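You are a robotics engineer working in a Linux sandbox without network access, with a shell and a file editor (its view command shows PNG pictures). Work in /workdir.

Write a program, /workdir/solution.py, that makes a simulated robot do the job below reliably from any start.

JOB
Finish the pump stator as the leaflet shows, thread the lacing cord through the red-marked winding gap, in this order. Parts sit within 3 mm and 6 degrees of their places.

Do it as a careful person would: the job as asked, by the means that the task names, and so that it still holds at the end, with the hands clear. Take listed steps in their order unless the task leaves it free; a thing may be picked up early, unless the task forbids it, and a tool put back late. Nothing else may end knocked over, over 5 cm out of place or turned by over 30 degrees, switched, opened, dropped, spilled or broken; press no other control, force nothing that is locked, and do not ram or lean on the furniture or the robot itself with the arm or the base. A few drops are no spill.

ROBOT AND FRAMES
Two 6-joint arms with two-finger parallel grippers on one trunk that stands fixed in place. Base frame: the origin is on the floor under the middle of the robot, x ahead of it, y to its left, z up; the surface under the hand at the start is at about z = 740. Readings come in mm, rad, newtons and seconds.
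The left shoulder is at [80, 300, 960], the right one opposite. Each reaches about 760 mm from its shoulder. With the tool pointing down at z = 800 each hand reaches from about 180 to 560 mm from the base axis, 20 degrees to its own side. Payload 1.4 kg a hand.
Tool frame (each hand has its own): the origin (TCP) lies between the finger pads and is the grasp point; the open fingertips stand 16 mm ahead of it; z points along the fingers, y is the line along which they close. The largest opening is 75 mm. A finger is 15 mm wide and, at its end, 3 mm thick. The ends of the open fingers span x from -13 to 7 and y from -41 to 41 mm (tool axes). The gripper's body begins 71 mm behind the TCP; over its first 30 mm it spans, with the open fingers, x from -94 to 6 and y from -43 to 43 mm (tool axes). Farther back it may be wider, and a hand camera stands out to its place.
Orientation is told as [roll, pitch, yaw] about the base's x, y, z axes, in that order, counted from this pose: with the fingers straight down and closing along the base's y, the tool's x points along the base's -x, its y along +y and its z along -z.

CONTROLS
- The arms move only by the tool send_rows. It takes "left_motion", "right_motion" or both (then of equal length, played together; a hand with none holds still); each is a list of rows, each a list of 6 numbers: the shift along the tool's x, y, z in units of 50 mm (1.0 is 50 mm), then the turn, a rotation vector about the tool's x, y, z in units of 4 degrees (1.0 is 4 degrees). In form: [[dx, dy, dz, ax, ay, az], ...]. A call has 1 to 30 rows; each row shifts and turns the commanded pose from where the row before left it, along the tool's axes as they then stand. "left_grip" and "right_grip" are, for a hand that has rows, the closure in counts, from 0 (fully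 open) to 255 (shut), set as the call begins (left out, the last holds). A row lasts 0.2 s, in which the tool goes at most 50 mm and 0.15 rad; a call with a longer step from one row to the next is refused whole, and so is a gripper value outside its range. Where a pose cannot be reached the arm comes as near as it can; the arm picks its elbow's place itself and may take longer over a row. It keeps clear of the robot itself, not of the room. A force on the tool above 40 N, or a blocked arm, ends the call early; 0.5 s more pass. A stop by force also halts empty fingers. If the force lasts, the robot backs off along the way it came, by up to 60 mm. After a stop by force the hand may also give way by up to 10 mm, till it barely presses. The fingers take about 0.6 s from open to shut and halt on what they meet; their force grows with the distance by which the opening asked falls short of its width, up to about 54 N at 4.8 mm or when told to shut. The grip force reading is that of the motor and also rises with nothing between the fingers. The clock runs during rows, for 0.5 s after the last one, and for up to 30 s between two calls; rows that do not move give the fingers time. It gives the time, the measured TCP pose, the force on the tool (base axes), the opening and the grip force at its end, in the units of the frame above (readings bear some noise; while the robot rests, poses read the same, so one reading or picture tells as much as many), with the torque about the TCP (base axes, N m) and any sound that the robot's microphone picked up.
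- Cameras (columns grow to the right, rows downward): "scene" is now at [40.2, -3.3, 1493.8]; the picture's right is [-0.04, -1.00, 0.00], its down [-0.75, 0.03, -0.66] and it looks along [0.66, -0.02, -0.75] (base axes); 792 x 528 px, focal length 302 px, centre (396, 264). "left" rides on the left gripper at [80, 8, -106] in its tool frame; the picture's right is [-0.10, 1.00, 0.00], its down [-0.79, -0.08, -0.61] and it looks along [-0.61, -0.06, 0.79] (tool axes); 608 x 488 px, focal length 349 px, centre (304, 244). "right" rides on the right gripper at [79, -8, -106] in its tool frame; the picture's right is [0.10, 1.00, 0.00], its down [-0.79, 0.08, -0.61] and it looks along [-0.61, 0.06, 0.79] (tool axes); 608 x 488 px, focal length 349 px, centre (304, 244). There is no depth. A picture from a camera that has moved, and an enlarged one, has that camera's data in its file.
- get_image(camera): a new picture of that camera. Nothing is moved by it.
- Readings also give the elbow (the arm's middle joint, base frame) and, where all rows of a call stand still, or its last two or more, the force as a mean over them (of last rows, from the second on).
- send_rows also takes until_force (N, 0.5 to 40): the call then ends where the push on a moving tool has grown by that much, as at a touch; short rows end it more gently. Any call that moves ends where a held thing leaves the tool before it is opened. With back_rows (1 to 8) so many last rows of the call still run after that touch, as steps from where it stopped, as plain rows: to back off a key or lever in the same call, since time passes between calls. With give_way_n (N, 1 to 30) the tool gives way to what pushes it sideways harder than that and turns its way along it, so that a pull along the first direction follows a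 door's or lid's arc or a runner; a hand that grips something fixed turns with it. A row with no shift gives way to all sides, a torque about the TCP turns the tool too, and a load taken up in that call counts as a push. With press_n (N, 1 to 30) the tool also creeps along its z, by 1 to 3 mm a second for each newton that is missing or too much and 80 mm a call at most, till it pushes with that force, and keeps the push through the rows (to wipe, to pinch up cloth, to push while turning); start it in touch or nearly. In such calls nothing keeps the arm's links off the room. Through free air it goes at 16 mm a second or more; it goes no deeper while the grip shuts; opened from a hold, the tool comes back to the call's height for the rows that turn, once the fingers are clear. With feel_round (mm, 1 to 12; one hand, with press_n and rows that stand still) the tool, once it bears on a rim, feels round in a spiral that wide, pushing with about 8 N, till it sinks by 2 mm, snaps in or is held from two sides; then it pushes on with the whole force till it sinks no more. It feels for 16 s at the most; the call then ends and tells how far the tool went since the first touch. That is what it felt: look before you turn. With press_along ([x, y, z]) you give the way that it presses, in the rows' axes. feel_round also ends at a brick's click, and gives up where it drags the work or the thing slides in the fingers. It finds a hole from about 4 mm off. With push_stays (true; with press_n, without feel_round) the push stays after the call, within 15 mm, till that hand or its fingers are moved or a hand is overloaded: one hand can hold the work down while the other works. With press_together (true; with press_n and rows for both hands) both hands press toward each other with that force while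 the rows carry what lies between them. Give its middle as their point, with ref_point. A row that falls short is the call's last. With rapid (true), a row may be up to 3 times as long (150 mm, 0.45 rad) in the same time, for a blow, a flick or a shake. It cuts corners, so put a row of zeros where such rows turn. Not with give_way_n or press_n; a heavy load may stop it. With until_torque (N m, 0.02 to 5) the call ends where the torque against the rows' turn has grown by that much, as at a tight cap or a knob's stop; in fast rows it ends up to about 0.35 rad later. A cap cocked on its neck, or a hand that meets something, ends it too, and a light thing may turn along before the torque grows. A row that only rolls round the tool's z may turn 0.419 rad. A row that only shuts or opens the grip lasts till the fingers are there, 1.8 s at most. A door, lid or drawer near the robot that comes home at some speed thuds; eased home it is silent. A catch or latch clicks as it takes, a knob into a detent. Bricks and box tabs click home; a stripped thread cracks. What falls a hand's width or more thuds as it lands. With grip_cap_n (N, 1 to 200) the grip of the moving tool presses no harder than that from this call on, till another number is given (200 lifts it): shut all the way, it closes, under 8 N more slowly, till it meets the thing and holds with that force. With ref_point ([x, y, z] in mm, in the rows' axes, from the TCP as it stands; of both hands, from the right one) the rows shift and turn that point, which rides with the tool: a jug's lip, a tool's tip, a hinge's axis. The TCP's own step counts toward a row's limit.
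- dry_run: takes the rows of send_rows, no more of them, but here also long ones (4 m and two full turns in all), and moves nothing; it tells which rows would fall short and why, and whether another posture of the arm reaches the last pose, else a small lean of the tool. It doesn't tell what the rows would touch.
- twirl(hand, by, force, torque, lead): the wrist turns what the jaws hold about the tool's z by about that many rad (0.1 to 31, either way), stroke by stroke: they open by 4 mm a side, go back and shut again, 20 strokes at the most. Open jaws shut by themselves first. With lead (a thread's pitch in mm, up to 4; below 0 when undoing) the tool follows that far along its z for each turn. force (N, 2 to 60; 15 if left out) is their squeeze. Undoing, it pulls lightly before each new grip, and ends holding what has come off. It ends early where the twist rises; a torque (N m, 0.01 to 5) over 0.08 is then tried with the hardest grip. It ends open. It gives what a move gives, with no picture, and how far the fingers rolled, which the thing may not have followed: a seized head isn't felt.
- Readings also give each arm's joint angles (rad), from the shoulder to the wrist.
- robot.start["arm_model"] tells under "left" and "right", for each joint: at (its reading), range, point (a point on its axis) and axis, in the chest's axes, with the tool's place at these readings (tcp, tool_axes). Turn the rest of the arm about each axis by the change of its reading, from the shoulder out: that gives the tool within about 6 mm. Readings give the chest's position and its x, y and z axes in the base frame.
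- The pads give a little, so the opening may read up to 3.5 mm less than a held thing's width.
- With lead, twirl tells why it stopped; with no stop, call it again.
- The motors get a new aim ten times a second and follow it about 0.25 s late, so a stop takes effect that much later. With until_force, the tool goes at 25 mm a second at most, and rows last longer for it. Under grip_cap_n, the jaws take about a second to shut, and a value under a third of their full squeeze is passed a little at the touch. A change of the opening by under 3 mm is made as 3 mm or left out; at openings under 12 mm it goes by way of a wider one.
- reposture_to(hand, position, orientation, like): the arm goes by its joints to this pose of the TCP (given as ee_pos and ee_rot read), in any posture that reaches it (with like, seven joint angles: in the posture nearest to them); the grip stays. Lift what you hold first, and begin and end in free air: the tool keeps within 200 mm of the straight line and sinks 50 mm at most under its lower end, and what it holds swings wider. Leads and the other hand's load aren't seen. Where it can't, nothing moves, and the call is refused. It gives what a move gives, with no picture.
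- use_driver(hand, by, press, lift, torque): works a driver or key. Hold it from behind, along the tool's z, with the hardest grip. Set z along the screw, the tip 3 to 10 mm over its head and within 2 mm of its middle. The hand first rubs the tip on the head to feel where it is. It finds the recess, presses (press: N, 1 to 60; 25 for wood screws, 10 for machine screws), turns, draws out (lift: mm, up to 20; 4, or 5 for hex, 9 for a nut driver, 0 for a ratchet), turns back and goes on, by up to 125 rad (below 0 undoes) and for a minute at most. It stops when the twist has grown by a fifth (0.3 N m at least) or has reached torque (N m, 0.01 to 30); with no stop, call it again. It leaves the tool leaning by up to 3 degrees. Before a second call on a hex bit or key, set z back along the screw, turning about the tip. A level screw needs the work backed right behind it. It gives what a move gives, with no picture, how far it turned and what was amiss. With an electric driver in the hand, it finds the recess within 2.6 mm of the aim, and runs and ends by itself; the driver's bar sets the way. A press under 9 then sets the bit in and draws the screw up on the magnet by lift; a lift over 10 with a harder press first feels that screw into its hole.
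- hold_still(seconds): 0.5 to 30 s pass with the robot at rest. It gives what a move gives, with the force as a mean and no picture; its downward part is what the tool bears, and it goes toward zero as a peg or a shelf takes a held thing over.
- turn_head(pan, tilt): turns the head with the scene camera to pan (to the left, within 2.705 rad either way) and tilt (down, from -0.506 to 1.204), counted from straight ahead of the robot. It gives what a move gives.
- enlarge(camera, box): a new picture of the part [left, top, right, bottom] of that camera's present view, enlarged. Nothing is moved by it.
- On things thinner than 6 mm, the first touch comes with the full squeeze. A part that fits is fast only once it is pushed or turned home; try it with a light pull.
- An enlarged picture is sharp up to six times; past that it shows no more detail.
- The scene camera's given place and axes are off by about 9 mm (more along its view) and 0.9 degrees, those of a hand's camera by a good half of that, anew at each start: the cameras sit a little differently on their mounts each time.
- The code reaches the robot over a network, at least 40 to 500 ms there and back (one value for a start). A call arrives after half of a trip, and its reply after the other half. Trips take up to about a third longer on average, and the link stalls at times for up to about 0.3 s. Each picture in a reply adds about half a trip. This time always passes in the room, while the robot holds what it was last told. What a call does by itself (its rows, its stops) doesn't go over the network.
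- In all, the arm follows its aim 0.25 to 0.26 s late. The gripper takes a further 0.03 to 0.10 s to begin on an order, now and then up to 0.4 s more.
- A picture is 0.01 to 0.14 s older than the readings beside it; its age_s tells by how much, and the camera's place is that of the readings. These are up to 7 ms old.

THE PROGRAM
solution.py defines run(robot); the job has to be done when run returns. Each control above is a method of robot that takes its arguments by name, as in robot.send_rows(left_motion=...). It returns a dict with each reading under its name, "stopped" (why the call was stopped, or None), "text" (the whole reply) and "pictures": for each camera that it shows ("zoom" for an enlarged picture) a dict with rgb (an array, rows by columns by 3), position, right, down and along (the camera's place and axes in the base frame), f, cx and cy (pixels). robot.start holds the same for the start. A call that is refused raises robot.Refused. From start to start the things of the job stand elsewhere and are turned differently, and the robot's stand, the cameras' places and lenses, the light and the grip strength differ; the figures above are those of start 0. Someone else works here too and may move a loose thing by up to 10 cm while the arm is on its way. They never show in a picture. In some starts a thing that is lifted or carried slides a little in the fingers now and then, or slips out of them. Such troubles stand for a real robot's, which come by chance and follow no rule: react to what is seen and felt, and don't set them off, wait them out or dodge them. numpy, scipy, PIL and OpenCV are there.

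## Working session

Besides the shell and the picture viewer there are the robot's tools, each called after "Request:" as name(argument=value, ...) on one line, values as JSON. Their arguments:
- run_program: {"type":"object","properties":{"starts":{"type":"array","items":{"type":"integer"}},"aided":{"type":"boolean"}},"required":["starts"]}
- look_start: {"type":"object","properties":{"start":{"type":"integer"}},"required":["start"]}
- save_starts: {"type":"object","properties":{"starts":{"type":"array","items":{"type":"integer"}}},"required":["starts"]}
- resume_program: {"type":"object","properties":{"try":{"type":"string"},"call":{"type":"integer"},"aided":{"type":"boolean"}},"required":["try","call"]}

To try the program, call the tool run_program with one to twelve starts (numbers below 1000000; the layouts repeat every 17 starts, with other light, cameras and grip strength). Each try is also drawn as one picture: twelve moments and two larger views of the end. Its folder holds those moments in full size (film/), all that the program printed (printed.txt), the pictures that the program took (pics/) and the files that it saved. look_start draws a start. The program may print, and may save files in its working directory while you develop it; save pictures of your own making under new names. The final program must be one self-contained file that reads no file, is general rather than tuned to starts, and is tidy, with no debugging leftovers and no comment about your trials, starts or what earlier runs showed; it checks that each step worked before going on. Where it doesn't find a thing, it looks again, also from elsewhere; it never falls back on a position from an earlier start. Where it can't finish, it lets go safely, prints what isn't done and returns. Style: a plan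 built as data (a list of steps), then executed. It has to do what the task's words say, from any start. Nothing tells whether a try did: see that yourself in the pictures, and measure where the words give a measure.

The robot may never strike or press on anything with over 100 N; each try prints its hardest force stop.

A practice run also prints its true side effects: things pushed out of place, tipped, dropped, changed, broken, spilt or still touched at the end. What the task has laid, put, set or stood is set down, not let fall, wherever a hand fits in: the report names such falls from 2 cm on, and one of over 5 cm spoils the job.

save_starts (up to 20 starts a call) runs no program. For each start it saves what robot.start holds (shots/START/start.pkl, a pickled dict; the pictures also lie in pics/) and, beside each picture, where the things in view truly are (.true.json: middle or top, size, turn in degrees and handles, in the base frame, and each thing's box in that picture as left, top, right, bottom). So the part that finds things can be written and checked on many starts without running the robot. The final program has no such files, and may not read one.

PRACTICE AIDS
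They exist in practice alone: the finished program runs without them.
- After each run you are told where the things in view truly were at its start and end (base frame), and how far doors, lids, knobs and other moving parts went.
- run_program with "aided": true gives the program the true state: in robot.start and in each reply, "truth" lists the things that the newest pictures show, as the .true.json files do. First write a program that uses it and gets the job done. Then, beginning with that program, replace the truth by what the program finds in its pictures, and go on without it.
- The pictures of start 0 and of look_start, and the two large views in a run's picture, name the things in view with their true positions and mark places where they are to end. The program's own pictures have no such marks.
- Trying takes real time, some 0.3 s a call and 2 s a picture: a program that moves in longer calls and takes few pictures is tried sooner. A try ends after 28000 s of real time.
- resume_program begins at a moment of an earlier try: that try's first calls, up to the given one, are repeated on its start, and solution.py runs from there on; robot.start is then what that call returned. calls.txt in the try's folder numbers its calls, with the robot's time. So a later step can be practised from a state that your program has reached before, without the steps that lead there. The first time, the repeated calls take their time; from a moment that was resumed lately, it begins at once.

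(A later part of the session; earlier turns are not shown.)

```bash
cd /workdir/dev; cat job.py arm.py; cat work.py
```

```text
from lace import *

# ---------------------------------------------------------------- the job


class Job(Lacer):
    KIT = {BlueSleeve: 1, YellowSleeve: 1, RedSleeve: 1, Separator: 3, Wedge: 6}
    TRIES = 6

    def find_cameras(self):
        """Raise the arms out of the head's view, and find each hand's camera on its mount."""
        for arm in self.arms:
            found = self.find_mount(arm)
            arm.follow(arm.swing(arm.told, self.parked(arm)))
            for roll in (0, 0.5, -0.5, 1, -1):
                if not found:
                    rolled = self.parked(arm) + (0, 0, 0, 0, 0, roll)
                    arm.follow(arm.swing(arm.told, rolled) + [rolled] * 2)
                    found = self.find_mount(arm)
            if not found:
                raise Trouble(f"the {arm.name} camera can't make out its fingers")

    def face_stator(self):
        if not self.find_stator():
            for pan, tilt in itertools.product((0, 0.35, -0.35), (0.85, 0.65)):
                self.robot.turn_head(pan=pan, tilt=tilt)
                if self.find_stator():
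                    return
            raise Trouble("the stator is not to be seen")

    def find_parts(self):
        self.survey(self.KIT)
        self.parts.append(Bodkin(shift(self.racks[Separator][-3][0] + Z * 14) @ turn(Z, 90) @ Bodkin.lying()))

    def find_bodkin(self):
        self.find(next(part for part in self.parts if isinstance(part, Bodkin)))

    def clear_hands(self):
        for arm in self.arms:
            self.park(arm)

    def recover(self, trouble):
        """Get the hands free after a step has gone wrong; a part that slipped out at its seat may have gone in."""
        if isinstance(trouble, Lost):
            trouble.part.lost = not trouble.part.seated
            for arm in self.arms:
                if arm.held is trouble.part:
                    arm.held = None
        for arm in self.arms:
            if not (arm.held and isinstance(arm.held, Bodkin) and arm.held.seated):
                self.withdraw(arm)

    def give_up(self, trouble):
        for action in (functools.partial(self.recover, trouble), lambda: self.holder and self.put_away(self.holder), self.clear_hands):
            with contextlib.suppress(Trouble, self.robot.Refused):
                action()

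    def attempt(self, step):
        """Carry out a step, anew after each trouble; gives the last trouble if it could not be done."""
        trouble = None
        for _ in range(self.TRIES):
            try:
                if trouble:
                    self.recover(trouble)
                return step.action(self, *step.arguments)
            except (Trouble, ArithmeticError, LookupError, ValueError, self.robot.Refused) as error:
                trouble = error
                log("TROUBLE", trouble, traceback.format_exc(), view=self.photo(None, np.array([-60, -60, -50.0]), 450) if hasattr(self, "head") else None)
                checkpoint(self, "trouble")
        return trouble


Step = collections.namedtuple("Step", "name action arguments", defaults=((),))


def plan(job):
    gap = Gap()
    seats = [*map(Slot, Stator.OPEN_SLOTS[::-1]), *map(Pocket, Stator.POCKETS), *map(Lead, (RedSleeve, YellowSleeve, BlueSleeve))]
    return [Step("finding the hands' cameras", Job.find_cameras),
            Step("finding the stator", Job.face_stator),
            *(Step(f"measuring the {arm.name} arm", Job.calibrate, (arm,)) for arm in job.arms),
            Step("finding the parts", Job.find_parts),
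            *(Step(seat.name, Job.fit, (seat,)) for seat in seats),
            Step("finding the bodkin", Job.find_bodkin),
            Step(gap.name, Job.fit, (gap,)),
            Step("drawing the bodkin out of the gap", Job.draw_out, (gap,)),
            Step("drawing the cord through", Job.draw_through, (gap,)),
            Step("laying the bodkin down", Job.lay_down, (gap,)),
            Step("clearing the hands", Job.clear_hands)]


def run(robot):
    job = Job(robot)
    steps = plan(job)
    for index, step in enumerate(steps):
        trouble = job.attempt(step)
        if trouble:
            job.give_up(trouble)
            print(f"Stopped because {trouble}. Not done: {'; '.join(step.name for step in steps[index:])}.")
            return
    print("The stator is finished and the cord is threaded.")
from body import *

# ---------------------------------------------------------------- moving an arm


class Trouble(Exception):
    """A step did not work out."""


class Unreachable(Trouble):
    """An arm can't get to where it is wanted; nothing has moved."""


class Lost(Trouble):
    """A part is not where it should be."""

    def __init__(self, part):
        super().__init__(f"the {part.NAME} is not where it should be")
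        self.part = part


class Arm:
    """An arm's readings, the joint angles it was last told, and what is known of its errors."""

    WIDEST = 75.0
    PLAY = np.radians([0.1, 0.06, 0.06, 0.12, 0.18, 0.2])

    def __init__(self, robot, name):
        self.robot, self.name = robot, name
        first, shoulder = np.add(robot.start["arm_model"][name]["point"][:2], robot.start["chest position"])
        self.on_base = Linkage(shift(first[0], first[1], shoulder[2]))
        self.linkage = Linkage(self.on_base.root)
        self.gripper = Gripper(np.sign(first[1]))
        self.offsets, self.untrimmed = np.zeros(6), None
        self.note(robot.start)
        self.told = self.read.copy()
        picture = robot.start["pictures"][name]
        self.mount = inv(self.tool) @ View(picture).told
        self.lens = picture["f"], np.array(picture["rgb"].shape[1::-1])
        self.held = self.hold = self.in_hand = self.expected = self.partner = self.stopped = None

    def note(self, reply):
        R = Rotation.from_euler("xyz", reply[self.name + "_ee_rot"]).as_matrix() @ POINTING_DOWN
        self.read = self.on_base.solve(pose(R, reply[self.name + "_ee_pos"]))[0]
        self.opening = reply[self.name + "_opening"]
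        self.force = np.array(reply.get(self.name + "_mean force", reply[self.name + "_wrist_force"]))

    @property
    def joints(self):
        return self.read + self.offsets

    @property
    def tool(self):
        return self.linkage.tool(self.joints)

    @property
    def aim(self):
        """Where the tool would be if the joints did just as they were told."""
        return self.linkage.tool(self.told + self.offsets)

    @property
    def lag(self):
        return twist_to(self.tool, self.aim)[:3]

    @property
    def camera(self):
        return self.tool @ self.mount

    def joints_for(self, T):
        return self.linkage.solve(T)[0]

    def spare(self, T):
        return self.linkage.spare(T, self.offsets)

    def limbs(self, joints):
        frames = self.linkage.frames(joints)
        elbow, wrist, hand = (frames[k][:3, 3] for k in (2, 3, 4))
        return frames[-1], [(elbow, wrist, 38), (wrist, hand, 52)]

    def balls(self, joints, opening, carrying=True):
        """The tool's pose, and rows of centre and radius that cover forearm, hand and load."""
        T, limbs = self.limbs(joints)
        hand = self.gripper.balls(opening)
        rows = [np.c_[apply(T, hand[:, :3]), hand[:, 3]]]
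        rows += [np.insert(line(a, b, 25), 3, radius, 1) for a, b, radius in limbs]
        if self.held and carrying:
            rows.append(np.insert(apply(T @ self.in_hand, self.held.spots), 3, 0, 1))
        return T, np.vstack(rows)

    def distance(self, points, joints, opening):
        T, limbs = self.limbs(joints)
        found = np.min([rod_distance(points, *limb) for limb in limbs], 0)
        local = apply(inv(T), points)
        rough = np.linalg.norm(local - (0, 0, -70), axis=1) - 140
        near = rough < 30
        rough[near] = self.gripper.distance(local[near], opening)
        return np.minimum(found, rough)

    def follow(self, path, opening=None, **options):
        """Run through these true joint angles, one row each; False if something stopped the arm."""
        if opening is not None:
            options[self.name + "_grip"] = int(np.clip(round(255 * (1 - opening / self.WIDEST)), 0, 255))
        for first in range(0, len(path), 30):
            chunk = np.array(path[first:first + 30]) - self.offsets
            poses = [self.linkage.tool(joints) for joints in [self.told, *chunk]]
            steps = [inv(a) @ b for a, b in zip(poses, poses[1:])]
            rows = [[*(step[:3, 3] / 50), *(np.degrees(rotvec(step[:3, :3])) / 4)] for step in steps]
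            reply = self.robot.send_rows(**{self.name + "_motion": rows}, **options)
            trailing = self.told - self.read
            for arm in (self, self.partner):
                arm.note(reply)
            self.stopped = reply["stopped"] or ("out of reach" if "out of reach" in reply["text"] else None)
            self.told = self.read + trailing * (not reply["stopped"]) if self.stopped else chunk[-1]
            for arm in (self, self.partner):
                slipped = f"({arm.name} hand): the held thing left" in (self.stopped or "")
                if arm.held and (slipped or arm.opening < arm.hold.width / 3 - 0.4):
                    arm.held.T = arm.tool @ arm.in_hand
                    raise Lost(arm.held)
            if self.stopped:
                return False
        return True

    def swing(self, start, goal, step=36.0):
        """Joint angles on the straight way between two postures, a row apart."""
        samples = [self.linkage.tool(joints) for joints in np.linspace(start, goal, 6)]
        gaps = np.array([apart(a, b) for a, b in zip(samples, samples[1:])])
        rows = 5 * max((gaps / (step, min(step / 5, 7.5))).max(), np.abs(goal - start).max() / 5 / 0.14)
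        return list(np.linspace(start, goal, int(rows) + 2)[1:])

    def straight(self, start, goal, step=12.0):
        """Joint angles on the straight way between two tool poses."""
        distance, angle = apart(start, goal)
        rows = int(max(distance / step, angle / min(step / 2, 7))) + 1
        twist = twist_to(start, goal)
        return [self.joints_for(nudged(start, twist * (k + 1) / rows)) for k in range(rows)]

    def glide(self, goal, step=12.0, pause=3, **options):
        path = self.straight(self.aim, goal, step)
        return self.follow(path + path[-1:] * pause, **options)

    def rest(self, rows=1, **options):
        return self.follow([self.told + self.offsets] * rows, **options)

    @property
    def trimmed(self):
        return self.untrimmed is not None

    def trim(self, T):
        """Correct the arm's place by T, for the neighbourhood of this posture."""
        if not self.trimmed:
            self.untrimmed = self.linkage.root
        self.linkage.root = squared(T @ self.linkage.root)

    def untrim(self):
        if self.trimmed:
            self.linkage.root, self.untrimmed = self.untrimmed, None

    def keep(self, part, hold):
        self.held, self.hold = part, hold
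        self.in_hand = self.expected = inv(hold.T)

    def let_go(self, gape):
        self.held = None
        self.rest(4, opening=self.hold.width + gape)

    def sensitivity(self, point):
        """How a pose seen at this point shifts with each joint's offset and with the camera's mount."""
        frames = self.linkage.frames(self.joints)
        columns = []
        for T, axis in zip(frames, self.linkage.AXES):
            axis = T[:3, :3] @ axis
            columns.append(np.r_[np.cross(axis, point - T[:3, 3]), axis])
        return np.hstack([np.array(columns).T, leverage(frames[-1], point)])


class Calibration:
    """A Kalman filter over the robot's place at the stator, its joint offsets and its camera mounts."""

    def __init__(self, arms):
        self.slices = {arm: slice(6 + 12 * k, 18 + 12 * k) for k, arm in enumerate(arms)}
        each = np.r_[np.radians([1.0, 1.0, 1.0, 2.5, 2.5, 2.5]), spread(6, 0.5)]
        self.P = np.diag(np.r_[12, 12, 3, np.radians([0.01, 0.01, 1.0]), each, each] ** 2)

    def move_base(self, T):
        for arm in self.slices:
            arm.linkage.root = T @ arm.linkage.root
            if arm.trimmed:
                arm.untrimmed = T @ arm.untrimmed

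    def set_mount(self, arm, mount, covariance):
        arm.mount = mount
        block = slice(self.slices[arm].start + 6, self.slices[arm].stop)
        self.P[block, block] = covariance + np.diag(spread(0.3, 0.05) ** 2)

    def model(self, arm, point):
        H = np.zeros((6, len(self.P)))
        H[:, self.slices[arm]] = arm.sensitivity(point)
        H[:, :6] = np.eye(6)
        H[:3, 3:6] = -cross_matrix(point)
        play = H[:, self.slices[arm]][:, :6] * arm.PLAY
        return H, play @ play.T + np.diag(spread(0.5, 0.1) ** 2)

    def doubt(self, arm, point):
        """The covariance of where this arm's camera would see a pose that is fixed to the bench."""
        H, noise = self.model(arm, point)
        return H @ self.P @ H.T + noise

    def learn(self, arm, seen, covariance):
        """Take in a sighting of the stator, given in the camera's frame."""
        total = np.zeros(len(self.P))
        for _ in range(3):
            found = arm.camera @ seen
            H, noise = self.model(arm, found[:3, 3])
            gain = self.P @ H.T @ np.linalg.inv(H @ self.P @ H.T + noise + 4 * covariance)
            change = gain @ (twist_to(found, HERE) + H @ total) - total
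            total += change
            self.move_base(nudged(HERE, change[:6]))
            for each, block in self.slices.items():
                each.offsets = each.offsets + change[block][:6]
                each.mount = nudged(HERE, change[block][6:]) @ each.mount
        self.P = (np.eye(len(self.P)) - gain @ H) @ self.P
        joints = np.arange(6) + self.slices[arm].start
        self.P[joints, joints] += (0.3 * arm.PLAY) ** 2
from hands import *

# ---------------------------------------------------------------- putting parts in


class Fitter(Hands):
    def post(self, arm, tools, points, part, stay=True):
        """Send the other hand's camera to where it sees these points from the side while the arm's tool takes these poses."""
        watcher = arm.partner
        own = unit(points.mean(0) - (tools[0] @ arm.mount)[:3, 3])
        near = watcher.joints + self.chance.normal(0, 0.5 * (not stay), 6)

        def cost(sights, postures):
            return np.abs(postures - near).max(1) + 10 * np.maximum(np.abs(sights @ own) - 0.5, 0)

        others = [arm.joints_for(tool) for tool in tools] + [arm.joints]
        try:
            self.travel(watcher, self.vantage(watcher, points, part, cost, (15, 60), (220, 320), others, stay), insist=False)
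        except Unreachable:
            self.park(watcher)
        else:
            if not watcher.trimmed:
                self.sight_stator(self.photo(watcher, Z * 25, 200), 12)

    def watch(self, arm, point, span, part):
        """A picture of a part from an arm's camera that the stator has set right, or None."""
        local = apply(inv(arm.camera), point)
        if not (arm.trimmed and local[2] < 510 and (np.abs(local[:2]) < local[2] * arm.lens[1] / arm.lens[0] / 2).all()):
            return None
        view = self.photo(arm, point, span)
        self.sight_stator(view)
        return self.screen(view, part)

    def measure(self, arm, seat, span=125):
        """Set the held part's pose right by pictures of it with the stator."""
        part = arm.held
        part.T = arm.tool @ arm.in_hand
        point = (part.centre + seat.over(seat.T, seat.STROKE)[:3, 3]) / 2
        own = self.photo(arm, point, span)
        placed = self.sight_stator(own, 4 if arm.trimmed else 16)
        part.T = arm.tool @ arm.in_hand
        lever, snug = leverage(HERE, part.T[:3, 3]), self.slack(arm, self.SNUG)
        placed = self.DRIFT * (2 if arm.trimmed else 12) if placed is None else 4 * lever @ placed @ lever.T + self.DRIFT / 4
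        view = seat.watched and self.watch(arm.partner, point, span, part)
        held = self.fit_held(arm, own, not view or locate(part, [view], part.T, placed + 4 * snug).share < 0.7).covariance
        if view:
            self.compare(arm, view, placed, 4 * (snug if held is None else held), seat.offset(part.T)[0] > seat.STROKE + 8)

    def compare(self, arm, view, placed, held, in_the_open):
        """Correct the hand's place and the part's place in it, with these covariances, by the other hand's picture."""
        part = arm.held
        fit, slack = locate(part, [view], part.T, placed + held, 3), self.slack(arm, self.SLID)
        if fit.share < 0.75 and in_the_open:
            other = locate(part, [view], part.T, placed + slack, 12)
            log("  wide", fit.share, fit.merit, "->", other.share, other.merit, twist_to(part.T, other.T))
            if other.share > 0.8 and other.merit > fit.merit + 0.2:
                fit, held = other, slack
        miss = twist_to(part.T, fit.T)
        log("watched", fit.share, fit.count, miss, view=view, items=[(part, fit.T)])
        if fit.share > 0.6 and fit.count >= 20:
            arm.trim(nudged(part.T, placed @ np.linalg.solve(placed + held, miss)) @ inv(part.T))
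            arm.in_hand, part.T = inv(arm.tool) @ fit.T, fit.T
            if held is slack and (np.array(apart(arm.expected, arm.in_hand)) > (3, 5)).any():
                log("SLID by watcher")
                arm.keep(part, Hold(inv(arm.in_hand), arm.hold.width))

    def enter(self, arm, seat, chain):
        """Line the held part up with the seat's mouth and lead it in; True if the pictures show it inside."""
        def lead(lift):
            self.lead(arm, arm.in_hand, seat.over(chain.way, lift), -seat.out, 3, seat.FORCE)

        self.measure(arm, seat)
        lead(seat.STROKE + 4)
        for _ in range(6):
            self.measure(arm, seat)
            lift, miss = seat.offset(arm.held.T)
            log("AT", lift - seat.STROKE, miss)
            if np.linalg.norm(miss) < seat.PLAY:
                break
            arm.glide(shift(-0.8 * miss) @ seat.over(arm.aim, max(seat.STROKE + 5 - lift, 0)))
        checkpoint(self, "mouth")
        depth, arm.expected = min(seat.ENTRY, seat.STROKE - chain.lift), arm.in_hand
        lead(seat.STROKE - depth)
        self.measure(arm, seat)
        lift, miss = seat.offset(arm.held.T)
        log("ENTRY", lift < seat.STROKE - depth / 2 and np.linalg.norm(miss) < seat.ASTRAY, lift - seat.STROKE, miss)
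        if lift > seat.STROKE - depth / 2 or np.linalg.norm(miss) > seat.ASTRAY:
            return False
        self.lead(arm, arm.in_hand, seat.over(chain.way, chain.lift), -seat.out, 7, seat.FORCE + 2.5, 0.2)
        checkpoint(self, "release")
        self.measure(arm, seat)
        seat.released = max(seat.offset(arm.held.T)[0], 0)
        log("RELEASE", seat.released < min(seat.STROKE - 0.7 * depth, chain.lift + 14), seat.offset(arm.held.T))
        return seat.released < min(seat.STROKE - 0.7 * depth, chain.lift + 14)

    def insert(self, chain, seat):
        """Put the held part into its seat and let go; False if it has slid so that it needs another hold."""
        arm, hold = chain.links[0]
        part = arm.held
        tools = [seat.over(chain.way, lift) @ hold.T for lift in (seat.STROKE, chain.lift, seat.STROKE + self.APPROACH)]
        self.travel(arm, arm.joints_for(tools[-1]))
        points = np.vstack([apply(seat.over(chain.way, seat.STROKE + 4), part.spine(0, part.LENGTH * 0.6)),
                            apply(seat.T, part.spine(*part.SHOWN))])
        checkpoint(self, "approach")
        for attempt in range(6):
            seat.watched = attempt >= seat.ALONE
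            if seat.watched:
                self.post(arm, tools, points, part, attempt % 2 == 0)
            self.measure(arm, seat, 200)
            if arm.hold is not hold:
                return False
            self.lead(arm, arm.in_hand, seat.over(chain.way, seat.STROKE + self.HOVER), -seat.out, 14, 8)
            seat.part, seat.arm, part.seated = part, arm, True
            if self.enter(arm, seat, chain):
                arm.let_go(5)
                arm.glide(seat.over(arm.aim, seat.RETREAT), 6)
                return True
            part.seated, seat.released = False, np.inf
            arm.glide(seat.over(arm.aim, seat.STROKE + 25 - min(seat.offset(part.T)[0], seat.STROKE - seat.ENTRY)), 5)
            arm.keep(part, arm.hold)
        raise Trouble(f"the {part.NAME} would not go in")

    def look_across(self, arm, seat):
        """Take a camera to where it sees a seat across the bore."""
        way = apply(turn(Z, self.chance.uniform(-25, 25)), unit(seat.T[:3, 3] * (1, 1, 0)))
        points = apply(seat.T, seat.part.spine(*seat.part.SHOWN))
        with contextlib.suppress(Unreachable):
            self.travel(arm, self.vantage(arm, points, seat.part, lambda sights, _: -sights @ way, (25, 50), (170, 260),
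                                          [arm.partner.joints]), insist=False)
            self.sight_stator(self.photo(arm, Z * 25, 200), 12)

    def examine(self, seat, lookers):
        """Find how the part has come to rest in its seat; where it doesn't show, these arms look from elsewhere in turn."""
        part = seat.part
        point = apply(seat.T, Z * np.mean(part.SHOWN))
        for looker in (None, *lookers):
            if looker:
                self.look_across(looker, seat)
            views = [self.watch(arm, point, 130, part) for arm in self.arms if looker or seat.watched or arm is seat.arm]
            T = seat.find([view for view in views if view])
            for view in filter(None, views):
                log("examine", view.arm.name, view=view, items=[(part, seat.T if T is None else T)])
            log_truth(part.NAME)
            if T is not None:
                part.T, part.seated, part.lost = T, True, False
                return
        part.seated = False
        raise Lost(part)

    def touching(self, arm, tool, way, part, T):
        """Where the shut fingers, coming along this way toward a tool pose, first touch a part that stands at T."""
        balls, tool = arm.gripper.balls(0), shift(-way * 20) @ tool
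        for _ in range(12):
            gap = min((part.distance(apply(inv(T) @ tool, balls[:, :3])) - balls[:, 3]).min(),
                      arm.gripper.distance(apply(inv(tool) @ T, part.spots), 0).min())
            if gap < 0.2:
                break
            tool = shift(way * gap) @ tool
        return tool

    def fingering(self, part, way, points, goal):
        """An arm and the two ends of a stroke of its shut fingers that pushes the part to the goal, near one of the points."""
        tools = []
        for heading, tilt, roll in itertools.product(range(0, 360, 15), range(0, 80, 8), range(-90, 91, 30)):
            axes = tool_axes(heading, tilt) @ turn(Z, roll)
            corners = apply(axes, Gripper.SHUT_TIP)
            leading = corners @ (way - Z / 2)
            tools += [shift(point - corners[leading > leading.max() - 2].mean(0)) @ axes for point in points]
        tools, options = np.array(tools), []
        for arm in self.arms:
            spares = np.min([arm.spare(shift(by) @ tools) for by in (Z * 35 - way * 5, way * 10)], 0)
            for k in self.chance.permutation(np.flatnonzero(spares > 6))[:200]:
                if self.room_at(arm, tools[k], 0, part) > 0.5:
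                    first = shift(-way * 5) @ self.touching(arm, tools[k], way, part, part.T)
                    last = self.touching(arm, tools[k], way, part, goal)
                    gap = min(self.room_at(arm, T, 0, part) for T in (shift(Z * 35) @ first, first, last))
                    spare = min(spares[k], arm.spare(last))
                    if gap > 0.5 and spare > 4:
                        cost = scarce(gap, 5, 16) + scarce(spare, 45, 60) + apart(first, tools[k])[0] / 2 + 3 * first[2, 2]
                        options.append((cost, len(options), arm, first, last))
        if not options:
            raise Trouble(f"no finger reaches the {part.NAME}")
        log("fingering", len(options), min(options)[0], min(options)[2].name, min(options)[3][:3, 1:].T, twist_to(*min(options)[3:]))
        return min(options)[2:]

    def nudge(self, seat, way, points, goal):
        """Push a seated part along this way, near one of these points, with the shut fingertips till it would stand at the goal."""
        part = seat.part
        arm, first, last = self.fingering(part, way, points, goal)
        above = shift(Z * 35) @ first
        self.travel(arm, arm.joints_for(above), 0)
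        self.post(arm, [first, last, above], self.exposed(part), part)
        for height in (35, 12, 0):
            self.settle(arm, shift(Z * height) @ first, 2.5 if height else 1.5)
            self.sight_stator(self.photo(arm, part.centre, 160), 12)
        self.lead(arm, HERE, last, way, 3, 8)
        log("nudged", twist_to(last, arm.tool), view=self.photo(arm.partner, part.centre, 100))
        arm.glide(shift(-way * 6) @ arm.aim, 3)
        arm.glide(shift(Z * 40) @ arm.aim, 6)

    def plan_for(self, seat):
        """The chain for the part in the hand, or for the handiest one; a hemmed-in part is first brought into the open."""
        holder = self.holder
        parts = [part for part in self.parts if isinstance(part, seat.kind) and (not part.seated or holder and holder.held is part)]
        for moves in range(5):
            if all(part.lost for part in parts):
                self.find(parts[0])
            known = [part for part in parts if not part.lost]
            chain = self.chain(seat, known, holder)
            part = chain.part if chain else known[0]
            way = None if holder or part.racked or moves == 4 or chain and len(chain.links) == 1 else self.way_out(part)
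            if way is None:
                break
            if chain:
                self.carry_out(chain, way)
            else:
                self.sweep_out(part, way)
        if not chain:
            raise Trouble("no grip takes it there")
        return chain

    def place(self, seat):
        for _ in range(12):
            chain = self.plan_for(seat)
            if not chain.links[0][0].held:
                self.pick(chain)
            elif len(chain.links) > 1:
                self.hand_over(chain)
            elif self.insert(chain, seat):
                return
        raise Trouble("it keeps sliding in the fingers")

    def fit(self, seat):
        """Put a part into its seat and see that it sits right; one that was lost there is looked for there once more."""
        if seat.part and seat.part.lost and not self.holder:
            with contextlib.suppress(Lost):
                self.examine(seat, (seat.arm, seat.arm.partner))
        for _ in range(6):
            if self.holder or not (seat.part and seat.part.seated):
                self.place(seat)
                checkpoint(self, "placed")
            self.examine(seat, (seat.arm.partner, seat.arm) * 2)
            push = seat.remedy(seat.part)
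            if not push:
                return
            self.nudge(seat, *push)
        raise Trouble("it won't sit right")
```

```bash
cd /workdir/dev; cat drive.py; ls /workdir/runs | tail -30; du -sh /workdir
```

```text
"""development driver: runs job.plan with logging, checkpoints, step choice and resuming (see drive.json)"""
import devlog,traceback,os,json,builtins,resource
builtins.traceback=traceback
from job import *
def run(robot):
    start=os.getcwd().split('start')[-1].split('_')[0]
    conf=json.load(open('/workdir/dev/drive.json')); conf={**conf.get('all',{}),**conf.get(start,{})}
    robot=devlog.Spy(robot); devlog.STATE['limit']=conf.get('limit',7000)
    try:
        if 'resume' in conf:
            job=devlog.restore(robot,*conf['resume'],Job)
        else:
            job=Job(robot); job.steps=plan(job); job.index=0
        if 'before' in conf: exec(conf['before'])
        while job.index<len(job.steps):
            step=job.steps[job.index]
            if job.index not in conf.get('skip',[]) and job.index<conf.get('stop',99):
                log('=====',job.index,step.name,'cpu',round(__import__('time').process_time()),'MB',resource.getrusage(resource.RUSAGE_SELF).ru_maxrss//1024)
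                checkpoint(job,f'step {job.index}')
                if str(job.index) in conf.get('at',{}): exec(conf['at'][str(job.index)],{**globals(),'job':job,'step':step})
                trouble=job.attempt(step)
                if trouble:
                    log('GAVE UP',step.name,trouble); print('gave up',step.name,trouble)
                    job.give_up(trouble)
                    if job.index<5 or job.index>16 or conf.get('halt'): break
            job.index+=1
        if 'after' in conf: exec(conf['after'])
        log('end',view=job.photo(None,np.array([-40,0,-20.]),260)); log_truth('ALL')
    except Exception:
        log(traceback.format_exc()); print('exception')
031_start160
032_start161
032_start162
032_start163
032_start164
032_start165
032_start166
032_start167
032_start168
032_start169
032_start170
032_start171
032_start172
033_start169
033_start186
033_start203
033_start220
034_start169
034_start186
034_start203
034_start220
034_start237
035_start169
035_start186
035_start220
035_start237
036_start169
036_start203
036_start220
036_start254
1.2G	/workdir
```

```bash
cd /workdir; grep -E "sweep |swept|tap" runs/036_start169/log.txt | cut -c1-170 | head -70; cat dev/mo.py; du -sh runs/* | sort -h | tail -8
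```

```text
  137 c37 t124 sweep 26 2.00 right [-0.    0.5  -0.87] [ 7.01 -1.89 22.36] 
  162 c49 t161   tap 0.00 [ 0.3   0.57 -3.21] [-1.4 -2.2  6.9] 
  164 c51 t164   tap 0.00 [-0.19 -0.25 -3.35] [-2.4 -3.1  5.6] 
  166 c53 t167   tap 0.00 [ 1.29  0.48 -3.16] [-1.5 -1.8  5.7] 
  167 c55 t170   tap 0.00 [ 0.49  0.27 -3.3 ] [-3.  -3.   5.3] 
  169 c57 t172   tap 0.00 [ 1.68  0.58 -3.28] [-1.8 -2.3  5.8] 
  170 c59 t176   tap 0.00 [ 1.77  0.58 -3.45] [-3.7 -2.9  5.3] 
  172 c61 t178   tap 0.00 [ 3.86  1.11 -3.63] [-1.6 -2.6  7.3] 
  173 c63 t182   tap 0.00 [ 3.37 -0.03 -3.04] [-1.9 -2.2  5.1] 
  175 c65 t184   tap 0.00 [ 4.27  0.2  -3.26] [-0.4 -1.4  5.9] 
  177 c67 t187   tap 0.00 [ 4.56  0.71 -3.36] [-1.9 -1.4  6.2] 
  178 c69 t190   tap 0.00 [ 5.26  0.3  -2.65] [-3.1 -1.5  6. ] 
  180 c71 t193   tap 0.00 [ 5.26  0.3  -2.66] [-2.6 -1.5  4.4] 
  182 c73 t196   tap 0.00 [ 6.46  0.32 -2.86] [-2.  -1.2  4.9] 
  185 c75 t199   tap 0.00 [ 6.06 -0.1  -2.89] [-0.8 -0.6  4.7] 
  187 c77 t202   tap 0.00 [ 7.15  0.63 -2.98] [-2.4 -1.5  4.9] 
  189 c79 t205   tap 0.00 [ 7.65  0.12 -2.81] [-2.4 -1.7  5.3] 
  191 c81 t208   tap 0.00 [12.34  2.24 -4.66] [-1.6  0.   2. ] 
  196 c83 t211   tap 0.00 [ 6.69 -2.05 -4.46] [-1.7 -0.3  5.2] 
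  200 c85 t214   tap 0.00 [11.85  0.9  -6.55] [-1.8 -2.2  4.2] 
  204 c87 t216 swept from [ov19]
  215 c97 t226 swept to [ov20]
  261 c107 t269 sweep 43 1.40 right [-0.    0.26 -0.97] [ 6.98  2.68 22.27] 
  280 c119 t297   tap 0.00 [ 2.74  2.9  -3.03] [-1.8 -2.   4.2] 
  283 c121 t300   tap 0.00 [ 0.68  0.92 -3.38] [-1.2 -0.3  5.8] 
  287 c123 t303   tap 0.00 [ 0.99  0.52 -3.49] [ 0.7 -0.5  5.6] 
  291 c125 t306   tap 0.00 [ 0.88  0.61 -3.3 ] [-0.7 -0.8  4.6] 
  295 c127 t309   tap 0.00 [ 1.48  0.21 -3.28] [ 0.3 -0.1  5.9] 
  299 c129 t312   tap 0.00 [ 2.38  0.21 -3.29] [-2.7 -1.4  5.5] 
  302 c131 t315   tap 0.00 [ 1.69 -0.41 -3.5 ] [-3.2 -2.6  5.3] 
  306 c133 t318   tap 0.00 [ 3.88  0.34 -3.38] [-0.7 -1.9  6.5] 
  309 c135 t321   tap 0.00 [ 0.33 -2.15 -3.43] [ 1.2 -0.4  7.2] 
  312 c137 t324   tap 0.00 [ 5.67  1.18 -3.41] [ 0.7 -0.5  6.3] 
  317 c139 t327   tap 0.00 [ 4.69 -0.27 -3.31] [0.1 0.7 5.6] 
  321 c141 t330   tap 0.00 [ 5.47  0.76 -3.19] [ 1.  -1.2  6.7] 
  326 c143 t333   tap 0.00 [ 4.7  -0.38 -3.48] [-3.  -1.7  5.5] 
  330 c145 t336   tap 0.00 [ 8.95  1.8  -4.55] [-1.3 -0.7  7.1] 
  337 c147 t339   tap 0.00 [ 6.48 -0.27 -4.69] [1.3 1.2 6. ] 
  340 c149 t342   tap 0.00 [ 5.01 -1.6  -3.46] [-2.5 -2.3  4.8] 
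  343 c151 t345   tap 0.00 [ 7.88 -0.05 -4.63] [-1.6 -2.   5.6] 
  348 c153 t348   tap 0.00 [ 9.85  1.79 -4.53] [-1.7 -1.9  5.7] 
  351 c155 t351   tap 0.00 [ 3.71 -2.05 -3.44] [ 0.6 -0.2  7.5] 
  352 c157 t352 swept from [ov29]
  361 c166 t362 swept to [ov30]
  396 c175 t394 sweep 26 1.78 right [-0.    0.26 -0.97] [ 6.98  2.68 22.27] 
  431 c193 t439   tap 0.00 [ 2.51  1.81 -3.06] [-2.2 -2.   5.4] 
  435 c195 t442   tap 0.00 [-0.74 -0.67 -3.36] [-2.8 -2.6  7.5] 
  438 c197 t445   tap 0.00 [ 2.03  0.58 -3.3 ] [ 0.8 -0.3  7.8] 
  440 c199 t448   tap 0.00 [ 1.03  0.68 -3.3 ] [-1.8 -2.1  7.7] 
  443 c201 t451   tap 0.00 [ 3.81  1.72 -3.16] [-1.  -2.8  7.1] 
  446 c203 t454   tap 0.00 [ 0.07 -1.48 -3.37] [-1.  -1.3  6.7] 
  448 c205 t457   tap 0.00 [ 4.23  0.08 -3.29] [-2.8 -2.7  6.8] 
  451 c207 t460   tap 0.00 [ 4.92  0.49 -3.07] [-2.3 -2.7  5.5] 
  453 c209 t463   tap 0.00 [ 2.26 -1.36 -3.37] [-2.3 -3.3  7.3] 
  455 c211 t466   tap 0.00 [ 7.09  2.13 -3.47] [-2.9 -3.5  6.2] 
  458 c213 t469   tap 0.00 [ 3.25 -0.65 -3.47] [1.9 1.2 7.8] 
  460 c215 t472   tap 0.00 [ 5.63 -0.11 -3.1 ] [-0.4 -1.   6.6] 
  463 c217 t475   tap 0.00 [ 6.52  0.59 -3.62] [-1.3 -2.4  5.7] 
  466 c219 t478   tap 0.00 [ 6.52  0.16 -3.93] [-2.3 -2.8  5.8] 
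  469 c221 t481   tap 0.00 [ 6.92  0.07 -4.01] [-3.6 -4.   7.2] 
  472 c223 t484   tap 0.00 [ 7.13 -0.83 -4.09] [-3.9 -2.5  4.8] 
  475 c225 t487   tap 0.00 [ 7.62  0.19 -3.43] [-2.4 -2.8  5.3] 
  477 c227 t490   tap 0.00 [ 7.35 -1.35 -3.97] [-3.  -3.5  6.7] 
  480 c229 t493   tap 0.00 [ 6.17 -2.26 -4.7 ] [0.3 1.  7.6] 
  482 c231 t495 swept from [ov41]
  498 c242 t507 swept to [ov42]
import sys,cv2,numpy as np
run=sys.argv[1]; ims=[]
for k in sys.argv[2:]:
    im=cv2.imread(f'/workdir/runs/{run}/ov/{int(k):03d}.jpg'); im=cv2.resize(im,(500,400)); cv2.putText(im,k,(5,22),0,.7,(255,255,255),2); ims.append(im)
while len(ims)%3 and len(ims)>3: ims.append(np.zeros_like(ims[0]))
n=min(3,len(ims))
cv2.imwrite('/tmp/mo.png',np.vstack([np.hstack(ims[i:i+n]) for i in range(0,len(ims),n)]))
25M	runs/031_start157
27M	runs/031_start158
29M	runs/031_start159
32M	runs/036_start254
33M	runs/036_start203
40M	runs/036_start220
55M	runs/036_start169
607M	runs/032_start169
```

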